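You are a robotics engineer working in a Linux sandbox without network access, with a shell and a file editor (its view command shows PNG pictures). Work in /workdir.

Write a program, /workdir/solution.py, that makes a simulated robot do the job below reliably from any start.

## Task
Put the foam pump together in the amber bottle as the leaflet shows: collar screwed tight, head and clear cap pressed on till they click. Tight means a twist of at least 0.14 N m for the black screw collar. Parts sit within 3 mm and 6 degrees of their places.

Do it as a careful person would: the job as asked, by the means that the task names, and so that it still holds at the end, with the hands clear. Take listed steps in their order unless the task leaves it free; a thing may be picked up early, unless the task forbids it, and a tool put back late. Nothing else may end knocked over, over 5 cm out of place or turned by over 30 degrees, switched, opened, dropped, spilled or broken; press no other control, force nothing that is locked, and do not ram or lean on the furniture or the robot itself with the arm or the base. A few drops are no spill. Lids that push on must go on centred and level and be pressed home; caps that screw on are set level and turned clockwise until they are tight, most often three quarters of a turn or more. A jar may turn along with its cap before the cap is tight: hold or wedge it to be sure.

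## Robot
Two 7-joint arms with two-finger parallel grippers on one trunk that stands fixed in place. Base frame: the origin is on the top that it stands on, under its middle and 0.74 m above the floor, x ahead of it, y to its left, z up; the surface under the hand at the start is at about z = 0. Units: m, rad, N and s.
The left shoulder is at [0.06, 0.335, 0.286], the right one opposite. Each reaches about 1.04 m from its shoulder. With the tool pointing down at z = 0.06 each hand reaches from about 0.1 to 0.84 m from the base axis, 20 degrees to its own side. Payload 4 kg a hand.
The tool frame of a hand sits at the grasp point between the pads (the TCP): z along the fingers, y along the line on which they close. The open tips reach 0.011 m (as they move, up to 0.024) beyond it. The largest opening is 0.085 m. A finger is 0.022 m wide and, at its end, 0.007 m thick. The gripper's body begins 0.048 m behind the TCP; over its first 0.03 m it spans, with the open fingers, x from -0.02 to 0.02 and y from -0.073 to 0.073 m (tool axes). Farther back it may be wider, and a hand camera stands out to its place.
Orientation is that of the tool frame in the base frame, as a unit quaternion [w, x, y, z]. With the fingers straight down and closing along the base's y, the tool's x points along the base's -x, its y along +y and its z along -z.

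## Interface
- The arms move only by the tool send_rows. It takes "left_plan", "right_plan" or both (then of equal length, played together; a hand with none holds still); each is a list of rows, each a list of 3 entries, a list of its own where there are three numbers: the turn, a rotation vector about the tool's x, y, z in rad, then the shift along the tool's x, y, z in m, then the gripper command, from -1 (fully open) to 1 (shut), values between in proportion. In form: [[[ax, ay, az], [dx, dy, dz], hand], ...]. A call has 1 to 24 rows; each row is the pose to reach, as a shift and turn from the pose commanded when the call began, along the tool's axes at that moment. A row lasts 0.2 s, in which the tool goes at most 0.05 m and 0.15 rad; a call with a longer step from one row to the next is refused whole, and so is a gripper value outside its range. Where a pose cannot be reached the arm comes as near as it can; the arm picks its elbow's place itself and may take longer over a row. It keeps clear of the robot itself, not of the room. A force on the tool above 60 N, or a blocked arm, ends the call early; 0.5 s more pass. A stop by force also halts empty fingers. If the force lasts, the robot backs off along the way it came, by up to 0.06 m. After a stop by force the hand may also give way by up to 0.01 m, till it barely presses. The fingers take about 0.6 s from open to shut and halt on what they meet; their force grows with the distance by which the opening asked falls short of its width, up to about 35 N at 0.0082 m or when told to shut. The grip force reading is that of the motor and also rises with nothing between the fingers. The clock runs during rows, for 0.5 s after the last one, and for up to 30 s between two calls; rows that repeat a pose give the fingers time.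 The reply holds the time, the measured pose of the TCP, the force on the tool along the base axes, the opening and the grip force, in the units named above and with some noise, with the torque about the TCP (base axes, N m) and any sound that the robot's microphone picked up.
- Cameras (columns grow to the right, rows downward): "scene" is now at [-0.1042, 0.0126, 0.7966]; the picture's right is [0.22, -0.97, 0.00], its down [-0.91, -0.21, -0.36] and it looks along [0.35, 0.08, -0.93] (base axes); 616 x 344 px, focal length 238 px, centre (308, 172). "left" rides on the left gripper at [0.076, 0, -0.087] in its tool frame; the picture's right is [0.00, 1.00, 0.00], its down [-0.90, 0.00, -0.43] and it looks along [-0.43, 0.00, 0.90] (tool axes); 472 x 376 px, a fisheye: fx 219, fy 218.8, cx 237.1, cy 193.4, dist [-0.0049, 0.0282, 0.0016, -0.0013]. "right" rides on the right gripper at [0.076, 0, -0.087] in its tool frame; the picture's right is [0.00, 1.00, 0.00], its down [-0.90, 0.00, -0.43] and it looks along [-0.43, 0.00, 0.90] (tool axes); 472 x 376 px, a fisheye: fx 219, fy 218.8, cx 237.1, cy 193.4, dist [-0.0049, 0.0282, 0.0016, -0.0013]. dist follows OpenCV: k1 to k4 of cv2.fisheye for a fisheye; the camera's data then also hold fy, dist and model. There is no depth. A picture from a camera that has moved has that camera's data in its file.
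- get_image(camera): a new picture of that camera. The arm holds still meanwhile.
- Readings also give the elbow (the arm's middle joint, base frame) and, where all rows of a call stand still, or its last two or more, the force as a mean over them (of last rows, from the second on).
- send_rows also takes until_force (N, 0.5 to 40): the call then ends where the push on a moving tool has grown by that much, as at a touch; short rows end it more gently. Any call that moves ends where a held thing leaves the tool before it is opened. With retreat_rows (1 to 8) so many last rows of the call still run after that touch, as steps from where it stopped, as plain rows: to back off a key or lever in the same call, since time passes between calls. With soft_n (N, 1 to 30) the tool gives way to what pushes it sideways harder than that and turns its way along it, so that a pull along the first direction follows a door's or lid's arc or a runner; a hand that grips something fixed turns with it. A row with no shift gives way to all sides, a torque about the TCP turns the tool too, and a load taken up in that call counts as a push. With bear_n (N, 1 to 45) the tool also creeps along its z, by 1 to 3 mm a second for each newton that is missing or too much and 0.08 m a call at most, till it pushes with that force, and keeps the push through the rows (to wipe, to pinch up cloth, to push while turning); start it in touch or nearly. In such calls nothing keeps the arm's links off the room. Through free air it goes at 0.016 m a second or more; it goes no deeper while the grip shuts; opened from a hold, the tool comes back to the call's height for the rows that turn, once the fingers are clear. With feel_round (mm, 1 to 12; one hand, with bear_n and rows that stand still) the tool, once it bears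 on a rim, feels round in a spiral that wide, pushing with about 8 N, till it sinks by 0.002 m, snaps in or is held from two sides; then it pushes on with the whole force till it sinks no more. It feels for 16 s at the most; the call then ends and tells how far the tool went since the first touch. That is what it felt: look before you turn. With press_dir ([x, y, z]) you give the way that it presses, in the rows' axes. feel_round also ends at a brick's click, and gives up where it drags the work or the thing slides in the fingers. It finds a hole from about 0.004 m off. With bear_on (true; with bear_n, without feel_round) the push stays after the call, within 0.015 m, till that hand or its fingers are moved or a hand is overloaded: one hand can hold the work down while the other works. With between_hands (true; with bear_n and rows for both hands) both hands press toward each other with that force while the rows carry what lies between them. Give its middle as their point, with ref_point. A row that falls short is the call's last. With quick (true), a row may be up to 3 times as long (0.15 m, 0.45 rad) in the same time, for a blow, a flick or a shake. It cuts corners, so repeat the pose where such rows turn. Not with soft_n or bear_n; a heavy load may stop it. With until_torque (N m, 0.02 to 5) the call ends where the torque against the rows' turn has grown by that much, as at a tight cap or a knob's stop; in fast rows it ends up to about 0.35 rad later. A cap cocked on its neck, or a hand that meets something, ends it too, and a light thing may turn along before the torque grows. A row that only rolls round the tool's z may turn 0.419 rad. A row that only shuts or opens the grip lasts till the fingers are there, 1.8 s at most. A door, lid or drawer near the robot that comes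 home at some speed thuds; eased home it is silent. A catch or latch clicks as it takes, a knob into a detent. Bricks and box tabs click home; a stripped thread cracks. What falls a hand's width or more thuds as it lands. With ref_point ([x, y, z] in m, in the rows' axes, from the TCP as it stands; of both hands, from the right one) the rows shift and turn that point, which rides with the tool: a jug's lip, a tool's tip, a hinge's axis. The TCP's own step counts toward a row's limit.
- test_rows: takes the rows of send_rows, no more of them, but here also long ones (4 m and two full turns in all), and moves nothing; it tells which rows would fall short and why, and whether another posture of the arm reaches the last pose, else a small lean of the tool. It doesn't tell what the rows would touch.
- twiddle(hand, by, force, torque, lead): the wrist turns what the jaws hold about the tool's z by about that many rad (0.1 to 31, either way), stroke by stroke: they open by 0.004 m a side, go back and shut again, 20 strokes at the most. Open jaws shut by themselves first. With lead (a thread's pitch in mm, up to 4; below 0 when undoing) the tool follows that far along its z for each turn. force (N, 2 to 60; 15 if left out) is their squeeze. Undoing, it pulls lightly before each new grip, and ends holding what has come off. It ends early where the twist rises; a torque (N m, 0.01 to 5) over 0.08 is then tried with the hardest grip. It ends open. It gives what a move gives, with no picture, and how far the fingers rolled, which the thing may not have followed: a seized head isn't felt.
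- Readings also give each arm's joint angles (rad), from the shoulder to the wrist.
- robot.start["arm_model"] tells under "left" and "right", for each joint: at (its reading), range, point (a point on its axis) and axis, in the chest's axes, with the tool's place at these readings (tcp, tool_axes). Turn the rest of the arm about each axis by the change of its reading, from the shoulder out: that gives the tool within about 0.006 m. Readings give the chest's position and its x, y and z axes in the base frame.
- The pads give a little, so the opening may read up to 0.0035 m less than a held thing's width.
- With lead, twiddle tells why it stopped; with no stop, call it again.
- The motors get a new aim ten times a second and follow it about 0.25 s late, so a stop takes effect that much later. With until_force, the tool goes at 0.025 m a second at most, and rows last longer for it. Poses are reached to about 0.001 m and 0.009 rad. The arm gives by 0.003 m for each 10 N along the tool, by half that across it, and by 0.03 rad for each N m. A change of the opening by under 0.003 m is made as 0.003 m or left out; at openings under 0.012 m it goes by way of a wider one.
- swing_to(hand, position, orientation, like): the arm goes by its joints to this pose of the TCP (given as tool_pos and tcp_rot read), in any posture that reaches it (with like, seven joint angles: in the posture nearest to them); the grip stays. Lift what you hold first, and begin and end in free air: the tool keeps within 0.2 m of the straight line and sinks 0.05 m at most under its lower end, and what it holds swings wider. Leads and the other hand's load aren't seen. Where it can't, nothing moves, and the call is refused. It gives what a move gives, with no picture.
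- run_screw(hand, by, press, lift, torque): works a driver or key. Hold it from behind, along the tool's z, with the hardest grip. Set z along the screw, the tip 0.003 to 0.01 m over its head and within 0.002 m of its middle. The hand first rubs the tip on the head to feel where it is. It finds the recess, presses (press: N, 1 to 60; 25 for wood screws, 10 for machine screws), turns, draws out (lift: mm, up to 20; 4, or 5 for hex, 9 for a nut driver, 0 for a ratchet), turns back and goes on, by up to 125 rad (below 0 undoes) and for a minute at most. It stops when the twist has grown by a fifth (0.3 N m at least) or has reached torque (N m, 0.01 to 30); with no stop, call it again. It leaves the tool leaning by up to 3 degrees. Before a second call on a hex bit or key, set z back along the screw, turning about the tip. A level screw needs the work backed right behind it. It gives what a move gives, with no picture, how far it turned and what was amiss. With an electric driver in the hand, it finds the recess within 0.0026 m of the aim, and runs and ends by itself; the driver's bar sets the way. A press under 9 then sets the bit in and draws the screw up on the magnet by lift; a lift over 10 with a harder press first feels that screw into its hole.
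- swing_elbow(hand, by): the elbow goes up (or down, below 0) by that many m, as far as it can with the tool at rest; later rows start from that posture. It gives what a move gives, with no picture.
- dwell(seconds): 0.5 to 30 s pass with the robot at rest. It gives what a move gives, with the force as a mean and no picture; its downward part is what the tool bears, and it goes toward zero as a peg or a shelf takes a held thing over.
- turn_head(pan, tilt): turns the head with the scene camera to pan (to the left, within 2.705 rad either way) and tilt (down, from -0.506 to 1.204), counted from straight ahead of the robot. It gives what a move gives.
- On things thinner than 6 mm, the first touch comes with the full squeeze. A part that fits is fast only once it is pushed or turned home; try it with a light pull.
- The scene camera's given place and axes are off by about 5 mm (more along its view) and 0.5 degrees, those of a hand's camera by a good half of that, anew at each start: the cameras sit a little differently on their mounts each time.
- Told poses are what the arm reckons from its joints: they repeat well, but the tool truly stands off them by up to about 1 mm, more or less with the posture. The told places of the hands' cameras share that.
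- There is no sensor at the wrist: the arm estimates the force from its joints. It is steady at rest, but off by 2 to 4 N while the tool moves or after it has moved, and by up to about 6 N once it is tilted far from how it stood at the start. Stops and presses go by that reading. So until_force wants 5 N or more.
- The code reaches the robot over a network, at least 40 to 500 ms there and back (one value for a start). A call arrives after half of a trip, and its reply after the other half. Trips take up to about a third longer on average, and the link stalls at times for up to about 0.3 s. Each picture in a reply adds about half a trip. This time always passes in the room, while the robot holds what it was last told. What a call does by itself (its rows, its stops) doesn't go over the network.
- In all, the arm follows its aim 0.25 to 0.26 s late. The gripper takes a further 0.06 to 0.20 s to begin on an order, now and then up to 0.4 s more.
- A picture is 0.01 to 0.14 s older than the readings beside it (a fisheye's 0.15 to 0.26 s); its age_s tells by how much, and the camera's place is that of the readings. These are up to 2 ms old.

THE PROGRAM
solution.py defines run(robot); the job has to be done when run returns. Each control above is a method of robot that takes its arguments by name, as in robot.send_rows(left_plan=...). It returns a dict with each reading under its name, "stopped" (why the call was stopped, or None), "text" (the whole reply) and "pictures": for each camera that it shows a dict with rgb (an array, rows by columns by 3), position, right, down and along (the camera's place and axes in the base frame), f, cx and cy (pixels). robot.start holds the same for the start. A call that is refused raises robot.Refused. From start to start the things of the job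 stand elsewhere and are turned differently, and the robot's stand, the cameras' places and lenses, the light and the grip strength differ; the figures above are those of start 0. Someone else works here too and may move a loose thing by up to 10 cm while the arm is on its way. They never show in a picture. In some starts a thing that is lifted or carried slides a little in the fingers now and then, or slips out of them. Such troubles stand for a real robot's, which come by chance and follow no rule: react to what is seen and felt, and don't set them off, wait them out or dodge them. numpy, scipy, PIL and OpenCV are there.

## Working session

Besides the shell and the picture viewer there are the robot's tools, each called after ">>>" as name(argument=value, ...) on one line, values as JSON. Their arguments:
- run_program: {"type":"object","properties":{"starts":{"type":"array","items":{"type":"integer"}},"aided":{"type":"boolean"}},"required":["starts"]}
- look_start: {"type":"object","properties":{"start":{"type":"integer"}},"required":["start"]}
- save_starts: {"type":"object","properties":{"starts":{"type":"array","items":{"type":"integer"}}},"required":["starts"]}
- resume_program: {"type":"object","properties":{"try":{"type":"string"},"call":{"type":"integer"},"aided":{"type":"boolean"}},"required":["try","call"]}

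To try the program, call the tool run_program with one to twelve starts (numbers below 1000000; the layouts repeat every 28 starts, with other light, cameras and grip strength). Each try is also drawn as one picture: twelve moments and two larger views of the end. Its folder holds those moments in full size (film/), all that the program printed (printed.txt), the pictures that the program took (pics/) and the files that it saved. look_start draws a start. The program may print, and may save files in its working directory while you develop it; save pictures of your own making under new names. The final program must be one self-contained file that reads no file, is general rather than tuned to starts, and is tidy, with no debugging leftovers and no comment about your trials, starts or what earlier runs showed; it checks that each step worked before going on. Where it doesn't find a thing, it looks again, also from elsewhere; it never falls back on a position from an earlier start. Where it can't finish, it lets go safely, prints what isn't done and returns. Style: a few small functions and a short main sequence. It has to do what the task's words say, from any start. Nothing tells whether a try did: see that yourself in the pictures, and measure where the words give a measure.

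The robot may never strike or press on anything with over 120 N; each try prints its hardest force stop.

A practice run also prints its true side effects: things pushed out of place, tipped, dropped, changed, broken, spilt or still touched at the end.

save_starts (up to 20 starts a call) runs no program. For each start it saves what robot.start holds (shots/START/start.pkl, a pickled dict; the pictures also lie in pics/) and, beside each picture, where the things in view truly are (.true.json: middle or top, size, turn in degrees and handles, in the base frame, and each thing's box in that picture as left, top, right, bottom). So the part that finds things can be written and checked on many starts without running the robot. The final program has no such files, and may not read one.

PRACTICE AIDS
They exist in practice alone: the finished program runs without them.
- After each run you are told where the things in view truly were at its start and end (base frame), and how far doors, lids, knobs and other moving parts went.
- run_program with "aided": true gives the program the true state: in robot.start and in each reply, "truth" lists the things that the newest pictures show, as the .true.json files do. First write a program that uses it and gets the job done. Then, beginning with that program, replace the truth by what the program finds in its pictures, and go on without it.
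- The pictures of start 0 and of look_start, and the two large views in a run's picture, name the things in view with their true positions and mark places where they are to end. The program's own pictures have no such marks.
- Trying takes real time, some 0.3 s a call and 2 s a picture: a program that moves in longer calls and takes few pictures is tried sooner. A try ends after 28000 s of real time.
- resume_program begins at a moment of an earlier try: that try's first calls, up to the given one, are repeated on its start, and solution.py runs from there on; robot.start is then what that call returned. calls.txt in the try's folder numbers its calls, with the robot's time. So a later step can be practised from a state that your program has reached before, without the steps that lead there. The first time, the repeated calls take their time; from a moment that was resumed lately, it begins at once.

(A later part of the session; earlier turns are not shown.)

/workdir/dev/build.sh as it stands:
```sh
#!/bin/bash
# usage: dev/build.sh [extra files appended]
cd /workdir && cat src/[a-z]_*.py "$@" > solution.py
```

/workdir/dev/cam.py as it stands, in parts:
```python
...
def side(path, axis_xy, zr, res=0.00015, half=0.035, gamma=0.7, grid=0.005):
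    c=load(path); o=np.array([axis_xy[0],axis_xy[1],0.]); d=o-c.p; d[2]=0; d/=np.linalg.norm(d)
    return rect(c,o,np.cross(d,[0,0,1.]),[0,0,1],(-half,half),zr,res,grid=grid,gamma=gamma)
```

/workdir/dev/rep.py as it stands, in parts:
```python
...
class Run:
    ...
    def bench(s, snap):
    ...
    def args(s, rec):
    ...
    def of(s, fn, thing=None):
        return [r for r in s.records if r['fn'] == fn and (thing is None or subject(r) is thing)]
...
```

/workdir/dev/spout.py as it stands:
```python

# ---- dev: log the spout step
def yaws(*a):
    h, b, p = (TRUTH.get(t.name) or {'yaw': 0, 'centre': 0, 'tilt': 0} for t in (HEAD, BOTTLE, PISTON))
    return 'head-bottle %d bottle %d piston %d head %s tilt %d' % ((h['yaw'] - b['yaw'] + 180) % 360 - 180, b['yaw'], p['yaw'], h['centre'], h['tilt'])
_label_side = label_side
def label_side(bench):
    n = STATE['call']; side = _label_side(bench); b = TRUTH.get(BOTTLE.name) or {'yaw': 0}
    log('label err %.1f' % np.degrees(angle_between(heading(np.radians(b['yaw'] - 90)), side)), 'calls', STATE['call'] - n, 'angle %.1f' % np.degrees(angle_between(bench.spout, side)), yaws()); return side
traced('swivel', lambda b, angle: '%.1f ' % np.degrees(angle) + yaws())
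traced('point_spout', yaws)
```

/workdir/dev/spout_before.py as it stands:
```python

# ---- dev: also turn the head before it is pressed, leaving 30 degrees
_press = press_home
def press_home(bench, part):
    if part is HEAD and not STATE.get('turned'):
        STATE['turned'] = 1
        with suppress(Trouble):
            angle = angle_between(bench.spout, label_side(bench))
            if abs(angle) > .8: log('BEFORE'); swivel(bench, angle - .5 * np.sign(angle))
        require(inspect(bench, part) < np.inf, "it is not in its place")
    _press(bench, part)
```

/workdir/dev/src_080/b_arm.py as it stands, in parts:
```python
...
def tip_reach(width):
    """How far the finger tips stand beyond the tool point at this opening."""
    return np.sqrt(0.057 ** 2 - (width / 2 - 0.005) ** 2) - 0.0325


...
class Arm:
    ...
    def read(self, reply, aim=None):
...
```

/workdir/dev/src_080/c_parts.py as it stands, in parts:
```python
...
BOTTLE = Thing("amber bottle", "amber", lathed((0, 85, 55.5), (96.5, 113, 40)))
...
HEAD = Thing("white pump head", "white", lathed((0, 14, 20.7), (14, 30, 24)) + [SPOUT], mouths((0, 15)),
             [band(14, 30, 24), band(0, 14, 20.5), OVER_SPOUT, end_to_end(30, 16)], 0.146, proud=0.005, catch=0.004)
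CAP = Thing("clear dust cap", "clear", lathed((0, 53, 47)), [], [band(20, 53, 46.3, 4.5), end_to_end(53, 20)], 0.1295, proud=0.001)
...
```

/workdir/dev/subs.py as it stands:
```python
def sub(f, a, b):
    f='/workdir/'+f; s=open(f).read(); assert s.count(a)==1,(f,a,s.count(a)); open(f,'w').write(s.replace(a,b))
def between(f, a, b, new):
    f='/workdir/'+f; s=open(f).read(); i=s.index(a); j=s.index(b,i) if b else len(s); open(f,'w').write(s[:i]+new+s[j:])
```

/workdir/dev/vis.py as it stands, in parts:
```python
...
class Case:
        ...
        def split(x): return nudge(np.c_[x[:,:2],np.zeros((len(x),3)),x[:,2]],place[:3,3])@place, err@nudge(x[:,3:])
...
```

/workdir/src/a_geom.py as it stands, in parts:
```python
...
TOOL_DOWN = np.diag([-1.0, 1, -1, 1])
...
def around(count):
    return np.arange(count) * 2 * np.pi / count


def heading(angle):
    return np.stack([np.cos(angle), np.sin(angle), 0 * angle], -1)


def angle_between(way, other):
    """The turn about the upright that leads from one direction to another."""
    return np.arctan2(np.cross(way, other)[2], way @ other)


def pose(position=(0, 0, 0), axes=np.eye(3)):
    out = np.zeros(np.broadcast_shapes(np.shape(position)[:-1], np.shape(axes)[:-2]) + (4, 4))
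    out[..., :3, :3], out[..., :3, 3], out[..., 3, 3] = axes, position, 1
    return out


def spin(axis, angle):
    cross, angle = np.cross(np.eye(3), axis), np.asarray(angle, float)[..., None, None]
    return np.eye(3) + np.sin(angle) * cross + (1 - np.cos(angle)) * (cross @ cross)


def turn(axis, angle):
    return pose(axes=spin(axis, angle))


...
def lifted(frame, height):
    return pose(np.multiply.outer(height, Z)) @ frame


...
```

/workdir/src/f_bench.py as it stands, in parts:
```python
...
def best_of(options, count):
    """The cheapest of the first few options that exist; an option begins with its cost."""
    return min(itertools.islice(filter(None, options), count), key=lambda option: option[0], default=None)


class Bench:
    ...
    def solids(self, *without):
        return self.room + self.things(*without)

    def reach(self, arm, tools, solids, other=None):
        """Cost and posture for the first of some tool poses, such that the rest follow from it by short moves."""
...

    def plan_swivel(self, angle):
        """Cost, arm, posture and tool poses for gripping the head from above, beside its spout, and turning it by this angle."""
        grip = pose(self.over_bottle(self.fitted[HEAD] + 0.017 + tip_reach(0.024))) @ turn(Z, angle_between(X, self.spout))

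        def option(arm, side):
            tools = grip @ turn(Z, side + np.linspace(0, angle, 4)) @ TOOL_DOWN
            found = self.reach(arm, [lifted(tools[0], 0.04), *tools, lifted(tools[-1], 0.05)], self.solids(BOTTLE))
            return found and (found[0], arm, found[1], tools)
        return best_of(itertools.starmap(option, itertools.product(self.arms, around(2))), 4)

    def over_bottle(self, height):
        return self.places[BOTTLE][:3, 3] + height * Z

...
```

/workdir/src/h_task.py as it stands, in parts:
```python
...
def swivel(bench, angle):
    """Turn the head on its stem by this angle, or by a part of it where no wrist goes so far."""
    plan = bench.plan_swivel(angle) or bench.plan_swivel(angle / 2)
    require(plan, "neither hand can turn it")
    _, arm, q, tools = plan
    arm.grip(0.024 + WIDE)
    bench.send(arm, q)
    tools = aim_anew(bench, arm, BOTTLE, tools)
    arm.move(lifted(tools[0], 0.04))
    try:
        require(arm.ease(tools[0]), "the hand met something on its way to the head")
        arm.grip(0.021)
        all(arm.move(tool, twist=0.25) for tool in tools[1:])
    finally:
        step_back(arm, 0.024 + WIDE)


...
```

```bash
cd /workdir; ls -lt /tmp/*.py | head -12; cat dev/subs.py; cat dev/rep.py | head -70; sed -n 215,304p src/g_watch.py
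```

```text
-rw-r--r-- 1 agent agent   921 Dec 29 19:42 /tmp/g9.py
-rw-r--r-- 1 agent agent  5148 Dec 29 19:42 /tmp/e.py
-rw-r--r-- 1 agent agent   637 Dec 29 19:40 /tmp/g8.py
-rw-r--r-- 1 agent agent  1666 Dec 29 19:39 /tmp/g7.py
-rw-r--r-- 1 agent agent  1097 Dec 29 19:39 /tmp/g6.py
-rw-r--r-- 1 agent agent  1644 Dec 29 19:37 /tmp/g5.py
-rw-r--r-- 1 agent agent   391 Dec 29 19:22 /tmp/g4.py
-rw-r--r-- 1 agent agent  1255 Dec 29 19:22 /tmp/v.py
-rw-r--r-- 1 agent agent 96121 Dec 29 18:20 /tmp/sol_080.py
-rw-r--r-- 1 agent agent   848 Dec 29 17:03 /tmp/g3.py
-rw-r--r-- 1 agent agent  1161 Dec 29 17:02 /tmp/g2.py
-rw-r--r-- 1 agent agent   963 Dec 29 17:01 /tmp/g1.py
def sub(f, a, b):
    f='/workdir/'+f; s=open(f).read(); assert s.count(a)==1,(f,a,s.count(a)); open(f,'w').write(s.replace(a,b))
def between(f, a, b, new):
    f='/workdir/'+f; s=open(f).read(); i=s.index(a); j=s.index(b,i) if b else len(s); open(f,'w').write(s[:i]+new+s[j:])
"""Replay of records: load(run) -> list of records; args(rec) rebuilds bench and views with the current sources."""
import sys, pickle, time, glob, os
exec(''.join(open(f).read() for f in sorted(glob.glob('/workdir/src/[a-z]_*.py'))) + open('/workdir/dev/aid.py').read())
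np.set_printoptions(precision=3, suppress=True, linewidth=170)
SHORT = {t.name: k for k, t in dict(seal=SEAL, barrel=BARREL, spring=SPRING, piston=PISTON, collar=COLLAR, gauze=GAUZE, head=HEAD, cap=CAP, bottle=BOTTLE, board=BOARD, leaflet=LEAFLET).items()}
class R: pass
def mm(v): return '[' + ' '.join('%.1f' % (1000 * x) for x in np.ravel(v)) + ']'
def grasp_of(d):
    b = d.get('band') or dict(low=0, width=d['width'])
    return Grasp(d['tool'], min((x for p in PARTS for x in p.bands), key=lambda x: abs(x.low - b['low']) + abs(x.width - b['width'])), d['opening'], d['cost'])
class Run:
    def __init__(s, name):
        s.dir = name if os.path.isdir(name) else glob.glob(f'/workdir/runs/{name}')[0]; s.name = os.path.basename(s.dir)
        d = pickle.load(open(s.dir + '/records.pkl', 'rb')); s.records, s.pics, s.start = d['records'], d['pics'], d['start']
    def pic(s, i): return dict(s.pics[i], rgb=cv2.imdecode(s.pics[i]['rgb'], 1))
    def bench(s, snap):
        r = R(); r.start = s.start; b = Bench(r)
        for k, v in snap.items():
            if k not in ('places', 'fitted', 'parking', 'arms'): setattr(b, k, v)
        b.places = {NAMES[k]: v for k, v in snap['places'].items()}; b.fitted = {NAMES[k]: v for k, v in snap['fitted'].items()}
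        b.parking = {a: snap['parking'][a.side] for a in b.arms if a.side in snap['parking']}
        for a, d in zip(b.arms, snap['arms']):
            d = dict(d); a.chain.low, a.chain.high = d.pop('low'), d.pop('high'); vars(a).update(d)
            a.shunned = list(getattr(a, 'shunned', [])); a.part = NAMES.get(a.part); a.grasp = a.grasp and grasp_of(a.grasp)
        return b
    def args(s, rec):
        box = []
        def un(a):
            k = a[0]
            if k == 'view':
                p = un(a[1]); side = a[3] if isinstance(a[3], (str, type(None))) else next((x.side for x in box[0].arms if np.allclose(x.camera_error, a[3])), None); v = View(p, a[2], side and box[0].arms[side == 'right']); v.rgb = p['rgb']; v.frame = a[4] if len(a) > 4 else v.frame; return v
            if k == 'pic': return s.pic(a[1])
            if k == 'thing': return NAMES[a[1]]
            if k == 'arm': return box[0].arms[a[1] == 'right']
            if k == 'bench': box.append(s.bench(a[1])); return box[0]
            if k == 'grasp': return grasp_of(a[1])
            if k == 'list': return [un(x) for x in a[1]]
            return a[1]
        return [un(a) for a in rec['args']]
    def of(s, fn, thing=None):
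        return [r for r in s.records if r['fn'] == fn and (thing is None or subject(r) is thing)]
    def at(s, call, fn=None): return next(r for r in s.records if r['call'] == call and fn in (None, r['fn']))
def subject(rec):
    for a in rec['args']:
        if a[0] == 'thing': return NAMES[a[1]]
    return next((NAMES[a['part']] for a in rec['args'][0][1]['arms'] if a['part']), None)
def off(thing, place, truth):
    t = truth.get(thing.name)
    if not t or place is None: return '?'
    mid = (place @ [0.0035 * (thing is HEAD), 0, thing.height / 2, 1])[:3]
    return mm(mid - t['centre']) + ' tilt %.0f/%d' % (np.degrees(np.arccos(np.clip(place[2, 2], -1, 1))), t['tilt'])
def overlay(view, items, centre=None, half=50, scale=3, rgb=None):
    rgb = view.rgb if rgb is None else rgb
    if centre is None: x0, y0, w, h = 0, 0, rgb.shape[1], rgb.shape[0]
    else: u = view.pixels(np.array([centre]))[0]; x0, y0, w, h = int(u[0]) - half, int(u[1]) - half, 2 * half, 2 * half
    im = cv2.warpAffine(np.ascontiguousarray(rgb[:, :, ::-1]), np.array([[scale, 0, -x0 * scale], [0, scale, -y0 * scale]], float), (int(w * scale), int(h * scale)), flags=cv2.INTER_CUBIC)
    im = (255 * (im / 255.) ** .8).astype(np.uint8)
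    for k, (thing, place) in enumerate(items):
        pts = Match(thing, view, []).outline(place, 0.)[0]
        if not len(pts): continue
        a, b = np.split(view.pixels(pts, place), 2)
        for u in ((a + b) / 2 - [x0, y0]) * scale: cv2.circle(im, (int(u[0] * 16), int(u[1] * 16)), 10, [(0, 255, 0), (255, 0, 255), (0, 255, 255)][k % 3], -1, cv2.LINE_AA, 4)
    return im
def sheet(ims, cols, out='/tmp/m.png'):
    ims = ims + [0 * ims[0]] * (-len(ims) % cols); cv2.imwrite(out, np.vstack([np.hstack(ims[k:k + cols]) for k in range(0, len(ims), cols)]))
def label(im, s): cv2.putText(im, s, (3, 13), 0, 0.45, (0, 255, 255), 1); return im


def check_hold(bench, arm, views):
    """Correct how the part sits between the fingers, and line the views up on it."""
    close = fingers(arm.width) + moved(inv(arm.tool) @ bench.places[BOTTLE], bench.stack())
    matches = [Match(arm.part, view.within(arm.tool), [], close) for view in views]
    doubt = [MM, 0.3 * MM + abs(arm.width - arm.grasp.band.width) / 2, MM]
    find = triangulate(matches, inv(arm.grasp.tool), doubt)
    starts = nudge(np.outer([0, 0, 0, -0.3, 0.3, -0.6, 0.6], np.r_[0 * Y, Y]), tip_reach(arm.width) * Z) @ find.place
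    slid = best_finds([fit(matches, start, [0.004, 0, 0.004, 0, 0.12, 0], blurs=(BLURS[1], *BLURS[1:])) for start in starts], 1)[0]
    slid = triangulate(matches, slid.place, doubt)
    if slid.score > 1.1 * find.score + 24:
        find = slid
    if convincing(arm.part, find):
        arm.grasp.tool = inv(find.place)
        line_up(views, find)
    for view in views:
        view.within(inv(arm.tool))


def spot_fitted(bench, part, views):
    """The best find of a part at the top of the stack, seated or cocked."""
    guess = lifted(bench.places[BOTTLE], bench.fitted[part])
    below = moved(bench.places[BOTTLE], bench.stack()[:-len(part.solids)])
    matches = [Match(part, view, MAST[:3] + ARM_BASES + bench.things(BOTTLE), below) for view in views]
    starts = [guess @ turn(Z, yaw) for yaw in around(8 if part is HEAD else 1)]
    finds = [fit(matches, start, [MM, MM, 0.002, 0.02, 0.02, 0.3 * (part is HEAD)], blurs=BLURS[1:]) for start in starts]
    if best_finds(finds, 1)[0].quality < 0.15:
        finds += [fit(matches, lifted(guess, rise), [0.003, 0.003, 0.004, 0.15, 0.15, 0.1], blurs=(BLURS[1], *BLURS[1:]))
                  for rise in np.arange(0, 0.03, 0.004)]
    return best_finds(finds, 1)[0]


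def spring_shows(bench, views):
    """Whether the spring's end is seen from above in the barrel, whose empty bore is far darker than its rim."""
    def brightness(view, radius, height):
        ring = carry(bench.places[BOTTLE], radius * heading(around(24)) + height * Z)
        return sample(view.hues, view.pixels(ring)[None])[..., 2].mean()
    return np.mean([brightness(view, 0.0035, 0.118) - brightness(view, 0.013, 0.128) for view in views]) > -1.25


def label_ends(bench, view):
    """How sharply the bottle's wall turns from amber to pale at each degree round it."""
    normals, depth, steps = heading(around(360)), view.depth(MAST[:3] + ARM_BASES + bench.things(BOTTLE)), 0
    for height in (0.026, 0.036, 0.046, 0.06):
        ring = bench.over_bottle(height) + 0.02775 * normals
        facing = np.maximum(0, (unit((view.eye - ring) * [1, 1, 0]) * normals).sum(1) - 0.35) * view.sees(ring, depth)
        pale = np.exp(sample(view.hues, view.pixels(ring)[None])[0] @ [-1, 1, 1])
        steps += facing * gaussian_filter1d(pale, 4, order=1, mode="wrap") / gaussian_filter1d(pale, 8, mode="wrap")
    return steps


def label_side(bench):
    """The way that the bottle's label faces, from a sight of one of its ends; it reaches just over half way round."""
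    views = []
    for _ in range(6):
        views = look(bench, bench.over_bottle(0.08), 0.21, 1, views, (0.7, 1.2))
        confirm(bench, BOTTLE, views)
        steps = sum(label_ends(bench, view) for view in views)
        rating = np.roll(steps, 92) - np.roll(steps, -92)
        if rating.max() > 0.12:
            return heading(np.radians(rating.argmax()))
    raise Trouble("the label does not show")


def inspect(bench, part):
    """How far above its seat a part sits in the bottle, seen from two sides and in doubt from two more; infinite if it does not."""
    views, leans = [], (0.05, 0.25) if part is SPRING else (0.4, 0.9)
    bench.fitted.setdefault(part, part.seat + part.proud)
    bench.places.pop(part, None)
    for _ in range(2):
        views = look(bench, bench.over_bottle(part.seat + part.height - 0.02), 0.18, 2, views, leans)
        confirm(bench, BOTTLE, views)
        find = spot_fitted(bench, part, views)
        top = (inv(bench.places[BOTTLE]) @ find.place @ [0, 0, part.height, 1])[:3] - (part.seat + part.height) * Z
        there = find.quality > SEATED[part] and top[2] > -0.005
        sits = norm(top[:2]) < 0.004 + part.sinks / 8 and top[2] < part.proud + part.catch + part.sinks + 0.004 and find.place[2, 2] > 0.98
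        if part is SPRING and spring_shows(bench, views):
            return 0
        if part is not SPRING and there and sits:
            if part is HEAD:
                bench.spout = find.place[:3, 0] * [1, 1, 0]
            if part.sinks:
                bench.fitted[part] = part.seat + top[2] * (top[2] > HOME)
            return top[2]
    del bench.fitted[part]
    bench.clues[part] = bench.over_bottle(0)
    if there:
        bench.places[part] = find.place
    return np.inf
```

```bash
cd /workdir; cat /tmp/g9.py; python3 - <<'E'
import sys; sys.path.insert(0,'dev')
from subs import *
between('src/f_bench.py', '    def plan_swivel', '    def over_bottle', '''    def plan_swivel(self, angle):
        """Cost, arm, posture and tool poses for gripping the head from above, beside its spout, and turning it by this angle."""
        grip = pose(self.over_bottle(self.fitted[HEAD] + 0.017 + tip_reach(0.024))) @ turn(Z, angle_between(X, self.spout))

        def option(skew, arm, side):
            tools = grip @ turn(Z, side + skew + np.linspace(0, angle, 4)) @ TOOL_DOWN
            found = self.reach(arm, [lifted(tools[0], 0.04), *tools, lifted(tools[-1], 0.05)], self.solids(BOTTLE))
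            return found and (found[0] + 3 * abs(skew), arm, found[1], tools)
        return best_of(itertools.starmap(option, itertools.product((0, 0.35, -0.35), self.arms, around(2))), 4)

''')
sub('src/h_task.py', 'plan = bench.plan_swivel(angle) or bench.plan_swivel(angle / 2)', 'plan = next(filter(None, (bench.plan_swivel(share * angle) for share in (1, 0.5, 0.25))), None)')
E
```

```text
exec(open('/workdir/dev/rep.py').read())
wrap=lambda d:(d+180)%360-180
for name in sys.argv[1:]:
    r=Run(name); errs=[]
    for rec in r.of('confirm',BOTTLE):
        a=r.args(rec); b=a[0]; T=rec['truth']
        if len(a)<4 or len(a[2])<2: continue
        try: confirm(*a)
        except Trouble: continue
        steps=sum(label_ends(b,v) for v in a[2]); rating=np.roll(steps,92)-np.roll(steps,-92)
        if rating.max()>.12: errs.append(int(wrap(rating.argmax()-T[BOTTLE.name]['yaw']+90)))
    recs=r.of('add',CAP)
    if not recs: continue
    b,_=r.args(recs[0]); s=''
    for a in b.arms: a.q=b.parking[a]
    lab=heading(np.radians(recs[0]['truth'][BOTTLE.name]['yaw']-90))
    for yaw in around(8)+.3:
        b.spout=heading(yaw); ang=angle_between(b.spout,lab); p=b.plan_swivel(ang); s+=' %s%.1f'%(p[1].side[0],p[0]) if p else ' half' if b.plan_swivel(ang/2) else ' NONE'
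    print(name,errs,s,flush=True)
```

```bash
cd /workdir; cat > dev/swivdry.py <<'E'
exec(open('/workdir/dev/rep.py').read())
for name in sys.argv[1:]:
    r=Run(name); recs=r.of('add',CAP)
    if not recs: continue
    b,_=r.args(recs[0]); s=''
    for a in b.arms: a.q=b.parking[a]
    lab=heading(np.radians(recs[0]['truth'][BOTTLE.name]['yaw']-90)); t0=time.time()
    for yaw in around(12)+.2:
        b.spout=heading(yaw); w=''
        for k in range(6):
            ang=angle_between(b.spout,lab)
            if abs(ang)<.05: break
            share,p=next(((sh,p) for sh in (1,.5,.25) for p in [b.plan_swivel(sh*ang)] if p),(0,None))
            if not p: w+='X'; break
            w+=p[1].side[0].upper() if share==1 else p[1].side[0]
            b.spout=spin(Z,share*ang)@b.spout
        s+=' '+w
    print(name,int(name.split('start')[1])%28,b.places[BOTTLE][:2,3],s,'%.0fs'%(time.time()-t0),flush=True)
E
(ulimit -v 2000000; export OMP_NUM_THREADS=1 OPENBLAS_NUM_THREADS=1; python3 dev/swivdry.py $(ls runs | grep '^079_start') & python3 dev/swivdry.py $(ls runs | grep -E '^075_start|^067_start6') ; wait)
```

```text
079_start100 16 [0.153 0.12 ]  R R R R R R R R R R R R 2s
067_start60 4 [ 0.177 -0.233]  lL lL lL L L L L L L L L L 4s
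079_start101 17 [0.151 0.175]  R L R R R R R R R R R R 2s
079_start103 19 [0.198 0.153]  R R R R R R R R R R R R 2s
067_start61 5 [ 0.168 -0.216]  R lL lL R L L L L L L L L 3s
079_start112 0 [0.169 0.189]  L R R R R R  R R R R R 2s
067_start63 7 [0.205 0.108]  L L L L L L  L L L L L 2s
079_start115 3 [0.179 0.137]  R R R R R R R R R R R R 2s
075_start67 11 [ 0.162 -0.2  ]  R R R L L L  L L L R R 2s
075_start68 12 [ 0.166 -0.203]  R lL R R L L L L L L L L 2s
075_start69 13 [0.184 0.133]  R R R R R R R R R R R R 2s
079_start122 10 [ 0.12  -0.205]  lllL X lL lL L L L L X lX llX llL 5s
075_start70 14 [0.152 0.177]  R R R R R  R R R R R R 2s
079_start123 11 [ 0.165 -0.203]  R R R L L L L L L L R R 2s
079_start124 12 [ 0.167 -0.204]  R lL R R L L L L L L L R 3s
075_start71 15 [ 0.161 -0.221]  lL lL lL lL L L L L L L L L 4s
075_start83 27 [0.165 0.143]  R R R R R R R R R R R R 2s
079_start127 15 [ 0.161 -0.219]  lL lL lL lL L L L L L L L L 4s
075_start86 2 [0.141 0.163]  R R R R R R R R R R R L 2s
079_start144 4 [ 0.177 -0.236]  lL lL lL lL L L L L L L L L 4s
075_start88 4 [ 0.176 -0.232]  lL lL lL L L L L L L L L L 4s
079_start90 6 [0.18  0.186]  R R R R R R R R R R R R 2s
075_start93 9 [ 0.16  -0.228]  lL lL lL L L L L L L L L lL 4s
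075_start94 10 [ 0.117 -0.205]  llX X lL lL L L L L X lX llX llX 6s
```

```bash
cd /workdir; dev/build.sh dev/aid.py dev/hook.py dev/spout.py dev/spout_before.py; python3 -c "import ast;ast.parse(open('solution.py').read())"; python3 -m pyflakes solution.py 2>/dev/null | head
```

```text
(no output)
```

>>> run_program(starts=[228,229,230,231,232,233,235,237,238,240], aided=true)

```text
start 228: the program ran to its end; ended at 1795 s after 808 calls; force stops 0; side effects: none; picture: runs/081_start228/film.png
truly, at the start (base frame, m): amber bottle middle [0.176, -0.236, 0.057], turned -37.0 degrees; neck seal middle [0.196, -0.348, 0.026], turned -44.0 degrees; pump barrel middle [0.472, -0.42, 0.012], turned -11.0 degrees; pump spring middle [0.247, -0.396, 0.035], turned -44.0 degrees; teal piston middle [0.342, -0.469, 0.035], turned -26.0 degrees; black screw collar middle [0.302, -0.338, 0.028], turned -44.0 degrees; white pump head middle [0.385, -0.558, 0.015], turned -38.0 degrees; clear dust cap middle [0.353, -0.386, 0.036], turned -44.0 degrees; leaflet middle [0.205, 0.073, 0.133], turned -40.0 degrees; pump drying board middle [0.3, -0.391, 0.047], turned -44.0 degrees
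truly, at the end (base frame, m): amber bottle middle [0.169, -0.235, 0.057], turned -34.0 degrees; black screw collar middle [0.169, -0.235, 0.119], turned 164.0 degrees; white pump head middle [0.167, -0.238, 0.161], turned -32.0 degrees; clear dust cap middle [0.169, -0.235, 0.156], turned -165.0 degrees; leaflet middle [0.205, 0.073, 0.133], turned -40.0 degrees
pump spring: it does not go in
pump spring: it does not go in
The pump is put together.
calls 808 t 1794.7 cpu 208

start 229: the program ran to its end; ended at 1408 s after 562 calls; force stops 0; side effects: none; picture: runs/081_start229/film.png
truly, at the start (base frame, m): amber bottle middle [0.166, -0.217, 0.057], turned -41.0 degrees; neck seal middle [0.193, -0.338, 0.026], turned -49.0 degrees; pump barrel middle [0.391, -0.444, 0.072], turned -49.0 degrees; pump spring middle [0.239, -0.39, 0.035], turned -49.0 degrees; teal piston middle [0.211, -0.232, 0.009], turned 21.0 degrees; black screw collar middle [0.329, -0.306, 0.025], turned 82.0 degrees; white pump head middle [0.258, -0.421, 0.02], turned -122.0 degrees; clear dust cap middle [0.345, -0.391, 0.036], turned -49.0 degrees; leaflet middle [0.299, 0.044, 0.133], turned -49.0 degrees; pump drying board middle [0.292, -0.391, 0.047], turned -49.0 degrees
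truly, at the end (base frame, m): amber bottle middle [0.164, -0.216, 0.057], turned -44.0 degrees; black screw collar middle [0.164, -0.216, 0.119], turned 138.0 degrees; white pump head middle [0.162, -0.218, 0.161], turned -46.0 degrees; clear dust cap middle [0.164, -0.216, 0.156], turned -176.0 degrees; leaflet middle [0.299, 0.044, 0.133], turned -49.0 degrees
The pump is put together.
calls 562 t 1407.7 cpu 166

start 230: the program ran to its end; ended at 1318 s after 560 calls; force stops 0; side effects: none; picture: runs/081_start230/film.png
truly, at the start (base frame, m): amber bottle middle [0.179, 0.177, 0.057], turned -114.0 degrees; neck seal middle [0.096, 0.006, 0.026], turned -85.0 degrees; pump barrel middle [0.152, -0.205, 0.019], turned -10.0 degrees; pump spring middle [0.103, -0.064, 0.035], turned -85.0 degrees; teal piston middle [0.208, 0.032, 0.035], turned 75.0 degrees; yellow gauze insert middle [0.109, -0.133, 0.031], turned -85.0 degrees; black screw collar middle [0.183, -0.056, 0.028], turned -85.0 degrees; white pump head middle [0.028, -0.206, 0.011], turned 15.0 degrees; clear dust cap middle [0.189, -0.126, 0.036], turned -85.0 degrees; leaflet middle [0.436, 0.196, 0.133], turned -76.0 degrees; pump drying board middle [0.146, -0.095, 0.047], turned -85.0 degrees
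truly, at the end (base frame, m): amber bottle middle [0.179, 0.178, 0.057], turned -113.0 degrees; teal piston middle [0.179, 0.178, 0.134], turned -133.0 degrees; black screw collar middle [0.179, 0.178, 0.119], turned -149.0 degrees; white pump head middle [0.176, 0.179, 0.161], turned -117.0 degrees; clear dust cap middle [0.179, 0.178, 0.156], turned -90.0 degrees
neck seal: neither hand can get at it
The pump is put together.
calls 560 t 1318.4 cpu 168

start 231: the program ran to its end; ended at 1257 s after 492 calls; force stops 0; side effects: none; picture: runs/081_start231/film.png
truly, at the start (base frame, m): amber bottle middle [0.193, 0.109, 0.057], turned -86.0 degrees; neck seal middle [0.112, 0.015, 0.026], turned -90.0 degrees; pump barrel middle [0.158, -0.206, 0.018], turned 166.0 degrees; pump spring middle [0.112, -0.055, 0.035], turned -90.0 degrees; teal piston middle [0.192, 0.015, 0.035], turned -90.0 degrees; yellow gauze insert middle [0.112, -0.125, 0.031], turned -90.0 degrees; black screw collar middle [0.192, -0.055, 0.028], turned -90.0 degrees; white pump head middle [0.029, -0.194, 0.011], turned 61.0 degrees; clear dust cap middle [0.242, -0.17, 0.032], turned 26.0 degrees; leaflet middle [0.405, 0.285, 0.133], turned -97.0 degrees
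truly, at the end (base frame, m): amber bottle middle [0.193, 0.11, 0.057], turned -87.0 degrees; black screw collar middle [0.193, 0.11, 0.119], turned -144.0 degrees; white pump head middle [0.19, 0.111, 0.161], turned -88.0 degrees; clear dust cap middle [0.193, 0.11, 0.156], turned 31.0 degrees; leaflet middle [0.405, 0.285, 0.133], turned -97.0 degrees
The pump is put together.
calls 492 t 1257.3 cpu 154

start 232: the program ran to its end; ended at 1173 s after 497 calls; force stops 0; side effects: none; picture: runs/081_start232/film.png
truly, at the start (base frame, m): amber bottle middle [0.158, 0.183, 0.057], turned -85.0 degrees; neck seal middle [0.098, 0.008, 0.026], turned -89.0 degrees; pump barrel middle [0.227, -0.263, 0.012], turned -61.0 degrees; pump spring middle [0.099, -0.062, 0.035], turned -89.0 degrees; teal piston middle [0.195, 0.098, 0.009], turned 27.0 degrees; yellow gauze insert middle [0.099, -0.132, 0.031], turned -89.0 degrees; black screw collar middle [0.101, -0.206, 0.028], turned -119.0 degrees; white pump head middle [0.064, -0.138, 0.02], turned 105.0 degrees; clear dust cap middle [0.179, -0.131, 0.036], turned -89.0 degrees; leaflet middle [0.388, 0.314, 0.133], turned -108.0 degrees; pump drying board middle [0.139, -0.097, 0.047], turned -89.0 degrees
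truly, at the end (base frame, m): amber bottle middle [0.157, 0.182, 0.057], turned -86.0 degrees; black screw collar middle [0.157, 0.182, 0.119], turned 129.0 degrees; white pump head middle [0.154, 0.182, 0.161], turned -82.0 degrees; clear dust cap middle [0.157, 0.182, 0.156], turned -83.0 degrees; leaflet middle [0.388, 0.314, 0.133], turned -108.0 degrees
The pump is put together.
calls 497 t 1173.1 cpu 153

start 233: the program ran to its end; ended at 1440 s after 531 calls; force stops 0; side effects: none; picture: runs/081_start233/film.png
truly, at the start (base frame, m): amber bottle middle [0.159, -0.229, 0.057], turned -50.0 degrees; neck seal middle [0.205, -0.357, 0.026], turned -39.0 degrees; pump barrel middle [0.489, -0.403, 0.012], turned -145.0 degrees; pump spring middle [0.259, -0.401, 0.035], turned -39.0 degrees; teal piston middle [0.245, -0.309, 0.035], turned -60.0 degrees; yellow gauze insert middle [0.314, -0.445, 0.031], turned -39.0 degrees; black screw collar middle [0.31, -0.339, 0.028], turned -39.0 degrees; white pump head middle [0.359, -0.511, 0.02], turned 125.0 degrees; clear dust cap middle [0.364, -0.383, 0.036], turned -39.0 degrees; leaflet middle [0.319, -0.018, 0.133], turned -43.0 degrees; pump drying board middle [0.312, -0.392, 0.047], turned -39.0 degrees
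truly, at the end (base frame, m): amber bottle middle [0.157, -0.228, 0.057], turned -51.0 degrees; black screw collar middle [0.157, -0.228, 0.119], turned -67.0 degrees; white pump head middle [0.154, -0.231, 0.161], turned -50.0 degrees; clear dust cap middle [0.157, -0.228, 0.156], turned -172.0 degrees; leaflet middle [0.319, -0.018, 0.133], turned -43.0 degrees
white pump head: the fingers did not get hold of it
The pump is put together.
calls 531 t 1440.1 cpu 162

start 235: the program ran to its end; ended at 1472 s after 533 calls; force stops 0; side effects: none; picture: runs/081_start235/film.png
truly, at the start (base frame, m): amber bottle middle [0.162, -0.202, 0.057], turned -76.0 degrees; neck seal middle [0.19, -0.364, 0.026], turned -43.0 degrees; pump barrel middle [0.327, -0.534, 0.017], turned 6.0 degrees; pump spring middle [0.241, -0.412, 0.035], turned -43.0 degrees; teal piston middle [0.172, -0.31, 0.026], turned 45.0 degrees; black screw collar middle [0.296, -0.354, 0.028], turned -43.0 degrees; white pump head middle [0.367, -0.503, 0.02], turned -112.0 degrees; clear dust cap middle [0.347, -0.402, 0.036], turned -43.0 degrees; leaflet middle [0.308, 0.025, 0.133], turned -25.0 degrees; pump drying board middle [0.294, -0.407, 0.047], turned -43.0 degrees
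truly, at the end (base frame, m): amber bottle middle [0.161, -0.202, 0.057], turned -72.0 degrees; black screw collar middle [0.161, -0.202, 0.119], turned 169.0 degrees; white pump head middle [0.158, -0.203, 0.161], turned -69.0 degrees; clear dust cap middle [0.161, -0.202, 0.156], turned 178.0 degrees; leaflet middle [0.308, 0.025, 0.133], turned -25.0 degrees
pump barrel: the amber bottle is no longer where it was
pump barrel: the amber bottle is no longer where it was
The pump is put together.
calls 533 t 1471.7 cpu 175

start 237: the program ran to its end; ended at 1342 s after 516 calls; force stops 0; side effects: none; picture: runs/081_start237/film.png
truly, at the start (base frame, m): amber bottle middle [0.185, 0.135, 0.057], turned -69.0 degrees; neck seal middle [0.112, 0.015, 0.026], turned -90.0 degrees; pump barrel middle [0.161, -0.243, 0.016], turned -153.0 degrees; pump spring middle [0.112, -0.055, 0.035], turned -90.0 degrees; teal piston middle [0.219, 0.042, 0.035], turned -179.0 degrees; yellow gauze insert middle [0.112, -0.125, 0.031], turned -90.0 degrees; black screw collar middle [0.226, -0.028, 0.028], turned -52.0 degrees; white pump head middle [0.058, -0.178, 0.014], turned -34.0 degrees; clear dust cap middle [0.192, -0.125, 0.036], turned -90.0 degrees; leaflet middle [0.41, 0.257, 0.133], turned -91.0 degrees; pump drying board middle [0.152, -0.09, 0.047], turned -90.0 degrees
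truly, at the end (base frame, m): amber bottle middle [0.183, 0.135, 0.057], turned -68.0 degrees; teal piston middle [0.183, 0.135, 0.134], turned -102.0 degrees; black screw collar middle [0.183, 0.135, 0.119], turned -59.0 degrees; white pump head middle [0.18, 0.133, 0.161], turned -67.0 degrees; clear dust cap middle [0.183, 0.135, 0.156], turned -75.0 degrees
The pump is put together.
calls 516 t 1341.7 cpu 158

start 238: the program ran to its end; ended at 1382 s after 555 calls; force stops 0; side effects: none; picture: runs/081_start238/film.png
truly, at the start (base frame, m): amber bottle middle [0.152, 0.178, 0.057], turned -112.0 degrees; neck seal middle [0.112, 0.015, 0.026], turned -90.0 degrees; pump barrel middle [0.192, -0.195, 0.072], turned -90.0 degrees; pump spring middle [0.112, -0.055, 0.035], turned -90.0 degrees; teal piston middle [0.218, 0.006, 0.035], turned -45.0 degrees; yellow gauze insert middle [0.112, -0.125, 0.031], turned -90.0 degrees; black screw collar middle [0.192, -0.055, 0.028], turned -90.0 degrees; white pump head middle [0.058, -0.148, 0.013], turned -129.0 degrees; clear dust cap middle [0.192, -0.125, 0.036], turned -90.0 degrees; leaflet middle [0.418, 0.293, 0.133], turned -104.0 degrees; pump drying board middle [0.152, -0.09, 0.047], turned -90.0 degrees
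truly, at the end (base frame, m): amber bottle middle [0.152, 0.179, 0.057], turned -113.0 degrees; black screw collar middle [0.152, 0.179, 0.119], turned -156.0 degrees; white pump head middle [0.149, 0.181, 0.161], turned -110.0 degrees; clear dust cap middle [0.152, 0.179, 0.156], turned 34.0 degrees; leaflet middle [0.418, 0.293, 0.133], turned -104.0 degrees
The pump is put together.
calls 555 t 1381.7 cpu 162

start 240: the program ran to its end; ended at 1208 s after 490 calls; force stops 0; side effects: none; picture: runs/081_start240/film.png
truly, at the start (base frame, m): amber bottle middle [0.154, 0.119, 0.057], turned -113.0 degrees; neck seal middle [0.112, 0.015, 0.026], turned -90.0 degrees; pump barrel middle [0.209, -0.22, 0.017], turned 89.0 degrees; pump spring middle [0.112, -0.055, 0.035], turned -90.0 degrees; teal piston middle [0.172, -0.003, 0.035], turned -2.0 degrees; yellow gauze insert middle [0.112, -0.125, 0.031], turned -90.0 degrees; black screw collar middle [0.156, -0.063, 0.028], turned -5.0 degrees; white pump head middle [0.217, -0.045, 0.021], turned -159.0 degrees; clear dust cap middle [0.244, -0.133, 0.032], turned 8.0 degrees; leaflet middle [0.443, 0.29, 0.133], turned -87.0 degrees
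truly, at the end (base frame, m): amber bottle middle [0.154, 0.119, 0.057], turned -114.0 degrees; teal piston middle [0.154, 0.119, 0.134], turned -85.0 degrees; black screw collar middle [0.154, 0.119, 0.119], turned -82.0 degrees; white pump head middle [0.151, 0.121, 0.161], turned -117.0 degrees; clear dust cap middle [0.154, 0.119, 0.156], turned 31.0 degrees
The pump is put together.
calls 490 t 1208.1 cpu 158
```

```bash
cd /workdir; for d in runs/081_start*; do echo "== $d"; grep -E 'label err|BEFORE|swivel|point_spout|heard|TROUBLE|STOP' $d/log.txt | cut -c1-190; done
```

```text
== runs/081_start228
 222   482   TROUBLE it does not go in
 322   603   TROUBLE it does not go in
 457   945      STOP send_rows stopped in row 11 (left hand): the torque grew by the amount asked; the commanded pose is now the measured one
 505  1057      STOP send_rows stopped in row 18 (left hand): the torque grew by the amount asked; the commanded pose is now the measured one
 601  1308  label err -1.0 calls 4 angle 149.7 head-bottle -155 bottle -34 piston 60 head [0.171, -0.232, 0.167] tilt 2
 601  1308  BEFORE
 611  1334     STOP send_rows stopped in row 3 (left hand): the torque grew by the amount asked; the commanded pose is now the measured one
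 613  1337  swivel  ->  q0.23/832 121.1 head-bottle -145 bottle -34 piston 69 head [0.171, -0.232, 0.167] tilt 2 cpu 0.5
 641  1372     heard snap
 656  1414   label err 1.0 calls 9 angle 146.9 head-bottle -145 bottle -34 piston 69 head [0.171, -0.232, 0.161] tilt 1
 668  1437   swivel  ->  q0.24/833 146.9 head-bottle -72 bottle -34 piston 142 head [0.167, -0.234, 0.161] tilt 0 cpu 0.6
 683  1482   label err -2.0 calls 11 angle 69.0 head-bottle -72 bottle -34 piston 142 head [0.167, -0.234, 0.161] tilt 0
 697  1511   swivel  ->  q0.20/828 69.0 head-bottle -3 bottle -34 piston -149 head [0.169, -0.238, 0.161] tilt 1 cpu 0.5
 709  1547   label err -2.0 calls 8 angle 4.3 head-bottle -3 bottle -34 piston -149 head [0.169, -0.238, 0.161] tilt 1
 723  1570   swivel  ->  q0.22/826 4.3 head-bottle 1 bottle -34 piston -144 head [0.169, -0.238, 0.161] tilt 1 cpu 0.4
 739  1630   label err -1.0 calls 11 angle 1.1 head-bottle 1 bottle -34 piston -144 head [0.169, -0.238, 0.161] tilt 1
 739  1630  point_spout  ->  q0.22/990 q0.20/2002 q0.19/2992 q0.24/833 q0.20/1727 q0.21/1008 q0.21/2031 q0.21/3059 q0.20/828 q0.21/1738 q0.22/1005 q0.21/2036 q0.22/826 q0.20/1745 q0.20/1001 
 794  1760     heard snap
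== runs/081_start229
 246   726      STOP send_rows stopped in row 5 (left hand): the torque grew by the amount asked; the commanded pose is now the measured one
 270   760      STOP send_rows stopped in row 6 (left hand): the torque grew by the amount asked; the commanded pose is now the measured one
 306   838      STOP send_rows stopped in row 19 (left hand): the torque grew by the amount asked; the commanded pose is now the measured one
 330   873      STOP send_rows stopped in row 13 (left hand): the torque grew by the amount asked; the commanded pose is now the measured one
 421  1071  label err 2.0 calls 4 angle -11.0 head-bottle 14 bottle -44 piston 65 head [0.163, -0.22, 0.166] tilt 3
 450  1122     heard snap
 463  1161   label err 0.0 calls 7 angle -13.9 head-bottle 14 bottle -44 piston 65 head [0.163, -0.218, 0.161] tilt 1
 476  1182   swivel  ->  q0.19/879 -13.9 head-bottle 0 bottle -44 piston 51 head [0.162, -0.218, 0.161] tilt 1 cpu 0.4
 499  1241   label err 0.0 calls 16 angle 0.1 head-bottle 0 bottle -44 piston 51 head [0.162, -0.218, 0.161] tilt 1
 499  1241  point_spout  ->  q0.21/1092 q0.22/2145 q0.19/879 q0.20/1788 q0.16/1041 q0.15/2038 q0.18/3089 head-bottle 0 bottle -44 piston 51 head [0.162, -0.218, 0.161] tilt 1 cpu 6.1
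 553  1367     heard snap
== runs/081_start230
  30   124  TROUBLE neither hand can get at it
 253   664      STOP send_rows stopped in row 19 (left hand): the torque grew by the amount asked; the commanded pose is now the measured one
 281   711      STOP send_rows stopped in row 4 (left hand): the torque grew by the amount asked; the commanded pose is now the measured one
 317   789      STOP send_rows stopped in row 24 (left hand): the torque grew by the amount asked; the commanded pose is now the measured one
 413  1009  label err -0.0 calls 5 angle 141.6 head-bottle -142 bottle -114 piston 89 head [0.182, 0.178, 0.166] tilt 2
 413  1009  BEFORE
 426  1034  swivel  ->  q0.21/850 113.0 head-bottle -29 bottle -114 piston -158 head [0.177, 0.18, 0.166] tilt 1 cpu 0.5
 454  1067     heard snap
 466  1114   label err -0.0 calls 6 angle 27.8 head-bottle -29 bottle -114 piston -158 head [0.177, 0.18, 0.161] tilt 0
 478  1135   swivel  ->  q0.21/830 27.8 head-bottle -2 bottle -114 piston -131 head [0.176, 0.179, 0.161] tilt 0 cpu 0.4
 497  1186   label err -0.0 calls 13 angle 2.3 head-bottle -2 bottle -114 piston -131 head [0.176, 0.179, 0.161] tilt 0
 497  1186  point_spout  ->  q0.21/1030 q0.19/2023 q0.21/830 q0.20/1673 q0.21/1023 q0.18/2050 q0.18/3042 head-bottle -2 bottle -114 piston -131 head [0.176, 0.179, 0.161] tilt 0 cpu 5.0
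 552  1284     heard snap
== runs/081_start231
 246   689      STOP send_rows stopped in row 14 (left hand): the torque grew by the amount asked; the commanded pose is now the measured one
 270   729      STOP send_rows stopped in row 15 (left hand): the torque grew by the amount asked; the commanded pose is now the measured one
 361   979  label err -0.0 calls 4 angle 124.6 head-bottle -123 bottle -87 piston -95 head [0.194, 0.112, 0.166] tilt 3
 361   979  BEFORE
 374  1004  swivel  ->  q0.17/842 95.9 head-bottle -27 bottle -87 piston 0 head [0.191, 0.11, 0.166] tilt 2 cpu 0.4
 398  1037     heard snap
 413  1082   label err -0.0 calls 9 angle 28.3 head-bottle -27 bottle -87 piston 1 head [0.19, 0.111, 0.161] tilt 1
 427  1116   swivel  ->  q0.18/898 28.3 head-bottle 1 bottle -87 piston 29 head [0.19, 0.11, 0.161] tilt 1 cpu 0.4
 437  1143   label err -0.0 calls 6 angle 0.5 head-bottle 1 bottle -87 piston 29 head [0.19, 0.11, 0.161] tilt 1
 437  1143  point_spout  ->  q0.21/1019 q0.18/2006 q0.19/3020 q0.18/898 q0.23/1809 q0.17/1086 q0.20/2151 head-bottle 1 bottle -87 piston 29 head [0.19, 0.11, 0.161] tilt 1 cpu 5.9
 485  1237     heard snap
== runs/081_start232
 253   668      STOP send_rows stopped in row 23 (right hand): the torque grew by the amount asked; the commanded pose is now the measured one
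 273   690      STOP send_rows stopped in row 7 (right hand): the torque grew by the amount asked; the commanded pose is now the measured one
 293   713      STOP send_rows stopped in row 16 (right hand): the torque grew by the amount asked; the commanded pose is now the measured one
 382   957  label err 1.0 calls 2 angle 35.6 head-bottle -34 bottle -86 piston -58 head [0.154, 0.183, 0.166] tilt 3
 407   987     heard snap
 416  1012   label err 1.0 calls 3 angle 37.6 head-bottle -34 bottle -86 piston -58 head [0.154, 0.183, 0.161] tilt 1
 428  1032   swivel  ->  q0.21/837 37.6 head-bottle 4 bottle -86 piston -20 head [0.154, 0.182, 0.161] tilt 1 cpu 0.5
 435  1052   label err 2.0 calls 3 angle -1.2 head-bottle 4 bottle -86 piston -20 head [0.154, 0.182, 0.161] tilt 1
 435  1052  point_spout  ->  q0.25/997 q0.21/837 q0.22/1689 q0.22/993 head-bottle 4 bottle -86 piston -20 head [0.154, 0.182, 0.161] tilt 1 cpu 3.1
 485  1142     heard snap
== runs/081_start233
 251   712      STOP send_rows stopped in row 11 (right hand): the torque grew by the amount asked; the commanded pose is now the measured one
 283   775      STOP send_rows stopped in row 19 (right hand): the torque grew by the amount asked; the commanded pose is now the measured one
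 342   936   TROUBLE the fingers did not get hold of it
 392  1101  label err 1.0 calls 7 angle 23.0 head-bottle -23 bottle -51 piston -105 head [0.154, -0.231, 0.167] tilt 2
 422  1157     heard snap
 441  1219   label err 0.0 calls 12 angle 22.3 head-bottle -23 bottle -51 piston -105 head [0.154, -0.23, 0.161] tilt 1
 455  1247   swivel  ->  q0.20/835 22.3 head-bottle 0 bottle -51 piston -83 head [0.154, -0.232, 0.161] tilt 1 cpu 0.5
 468  1284   label err 1.0 calls 7 angle 1.4 head-bottle 0 bottle -51 piston -83 head [0.154, -0.232, 0.161] tilt 1
 468  1284  point_spout  ->  q0.14/999 q0.15/2002 q0.15/2986 q0.20/835 q0.16/1739 q0.16/1011 q0.16/2024 head-bottle 0 bottle -51 piston -83 head [0.154, -0.232, 0.161] tilt 1 cpu 5.6
 523  1415     heard snap
== runs/081_start235
  89   286    TROUBLE the amber bottle is no longer where it was
 105   317    TROUBLE the amber bottle is no longer where it was
 308   912      STOP send_rows stopped in row 9 (left hand): the torque grew by the amount asked; the commanded pose is now the measured one
 389  1108  label err 1.0 calls 11 angle -41.9 head-bottle 40 bottle -72 piston 32 head [0.16, -0.205, 0.166] tilt 2
 420  1165     heard snap
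 438  1216   label err 1.0 calls 12 angle -37.2 head-bottle 40 bottle -72 piston 32 head [0.16, -0.205, 0.161] tilt 0
 453  1245   swivel  ->  q0.19/855 -37.2 head-bottle 2 bottle -72 piston -5 head [0.159, -0.203, 0.161] tilt 0 cpu 0.4
 468  1288   label err -0.0 calls 11 angle -1.3 head-bottle 2 bottle -72 piston -5 head [0.159, -0.203, 0.161] tilt 0
 468  1288  point_spout  ->  q0.21/1043 q0.19/2006 q0.18/2933 q0.19/855 q0.18/1726 q0.19/1039 q0.21/2068 q0.20/3059 head-bottle 2 bottle -72 piston -5 head [0.159, -0.203, 0.161] tilt 0 cpu 
 524  1430     heard snap
== runs/081_start237
 239   735      STOP send_rows stopped in row 17 (right hand): the torque grew by the amount asked; the commanded pose is now the measured one
 259   761      STOP send_rows stopped in row 3 (right hand): the torque grew by the amount asked; the commanded pose is now the measured one
 283   798      STOP send_rows stopped in row 5 (right hand): the torque grew by the amount asked; the commanded pose is now the measured one
 369  1025  label err 1.0 calls 2 angle 32.6 head-bottle -32 bottle -68 piston -136 head [0.18, 0.135, 0.165] tilt 1
 392  1066     heard snap
 402  1099   label err -1.0 calls 4 angle 32.6 head-bottle -32 bottle -68 piston -136 head [0.18, 0.136, 0.161] tilt 0
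 414  1121   swivel  ->  q0.22/886 32.6 head-bottle 0 bottle -68 piston -103 head [0.18, 0.134, 0.161] tilt 0 cpu 0.4
 421  1144   label err -1.0 calls 3 angle -5.3 head-bottle 0 bottle -68 piston -103 head [0.18, 0.134, 0.161] tilt 0
 433  1166   swivel  ->  q0.22/884 -5.3 head-bottle -5 bottle -68 piston -109 head [0.18, 0.133, 0.161] tilt 0 cpu 0.4
 440  1186   label err -0.0 calls 3 angle 5.7 head-bottle -5 bottle -68 piston -109 head [0.18, 0.133, 0.161] tilt 0
 452  1207   swivel  ->  q0.21/880 5.7 head-bottle 1 bottle -68 piston -103 head [0.181, 0.133, 0.161] tilt 0 cpu 0.4
 460  1223   label err -0.0 calls 2 angle 3.0 head-bottle 1 bottle -68 piston -103 head [0.181, 0.133, 0.161] tilt 0
 460  1223  point_spout  ->  q0.15/1052 q0.22/886 q0.19/1773 q0.18/1042 q0.22/884 q0.18/1745 q0.16/1050 q0.21/880 q0.19/1800 q0.15/1043 head-bottle 1 bottle -68 piston -103 head [0.181, 0.13
 508  1316     heard snap
== runs/081_start238
 221   664      STOP send_rows stopped in row 7 (right hand): the torque grew by the amount asked; the commanded pose is now the measured one
 245   699      STOP send_rows stopped in row 10 (right hand): the torque grew by the amount asked; the commanded pose is now the measured one
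 281   776      STOP send_rows stopped in row 10 (right hand): the torque grew by the amount asked; the commanded pose is now the measured one
 301   800      STOP send_rows stopped in row 9 (right hand): the torque grew by the amount asked; the commanded pose is now the measured one
 325   834      STOP send_rows stopped in row 3 (right hand): the torque grew by the amount asked; the commanded pose is now the measured one
 416  1069  label err -1.0 calls 3 angle 46.1 head-bottle -46 bottle -113 piston -94 head [0.151, 0.182, 0.167] tilt 2
 416  1069  BEFORE
 429  1101  swivel  ->  q0.17/834 17.5 head-bottle -29 bottle -113 piston -76 head [0.15, 0.181, 0.167] tilt 2 cpu 0.4
 456  1136     heard snap
 470  1173   label err -2.0 calls 8 angle 28.8 head-bottle -29 bottle -113 piston -76 head [0.15, 0.182, 0.161] tilt 1
 483  1200   swivel  ->  q0.20/839 28.8 head-bottle 0 bottle -113 piston -47 head [0.15, 0.181, 0.161] tilt 0 cpu 0.5
 498  1242   label err -0.0 calls 11 angle 1.5 head-bottle 0 bottle -113 piston -47 head [0.15, 0.181, 0.161] tilt 0
 498  1242  point_spout  ->  q0.18/1039 q0.19/2060 q0.20/839 q0.20/1651 q0.19/1039 q0.19/2044 head-bottle 0 bottle -113 piston -47 head [0.15, 0.181, 0.161] tilt 0 cpu 5.2
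 547  1349     heard snap
== runs/081_start240
 250   689      STOP send_rows stopped in row 10 (left hand): the torque grew by the amount asked; the commanded pose is now the measured one
 338   894  label err -0.0 calls 2 angle -58.6 head-bottle 59 bottle -114 piston -23 head [0.152, 0.117, 0.167] tilt 2
 338   894  BEFORE
 352   923  swivel  ->  q0.26/875 -30.0 head-bottle 29 bottle -114 piston -53 head [0.152, 0.118, 0.167] tilt 2 cpu 0.5
 378   972     heard snap
 405  1038   label err -1.0 calls 21 angle -28.1 head-bottle 29 bottle -114 piston -52 head [0.151, 0.118, 0.161] tilt 2
 419  1061   swivel  ->  q0.21/871 -28.1 head-bottle 1 bottle -114 piston -81 head [0.152, 0.119, 0.161] tilt 1 cpu 0.3
 431  1092   label err 2.0 calls 8 angle 0.7 head-bottle 1 bottle -114 piston -81 head [0.152, 0.119, 0.161] tilt 1
 431  1092  point_spout  ->  q0.19/1065 q0.18/2139 q0.19/3116 q0.19/4146 q0.21/871 q0.22/1740 q0.23/1055 q0.22/2088 q0.22/3160 head-bottle 1 bottle -114 piston -81 head [0.152, 0.119, 0.161]
 481  1184     heard snap
```

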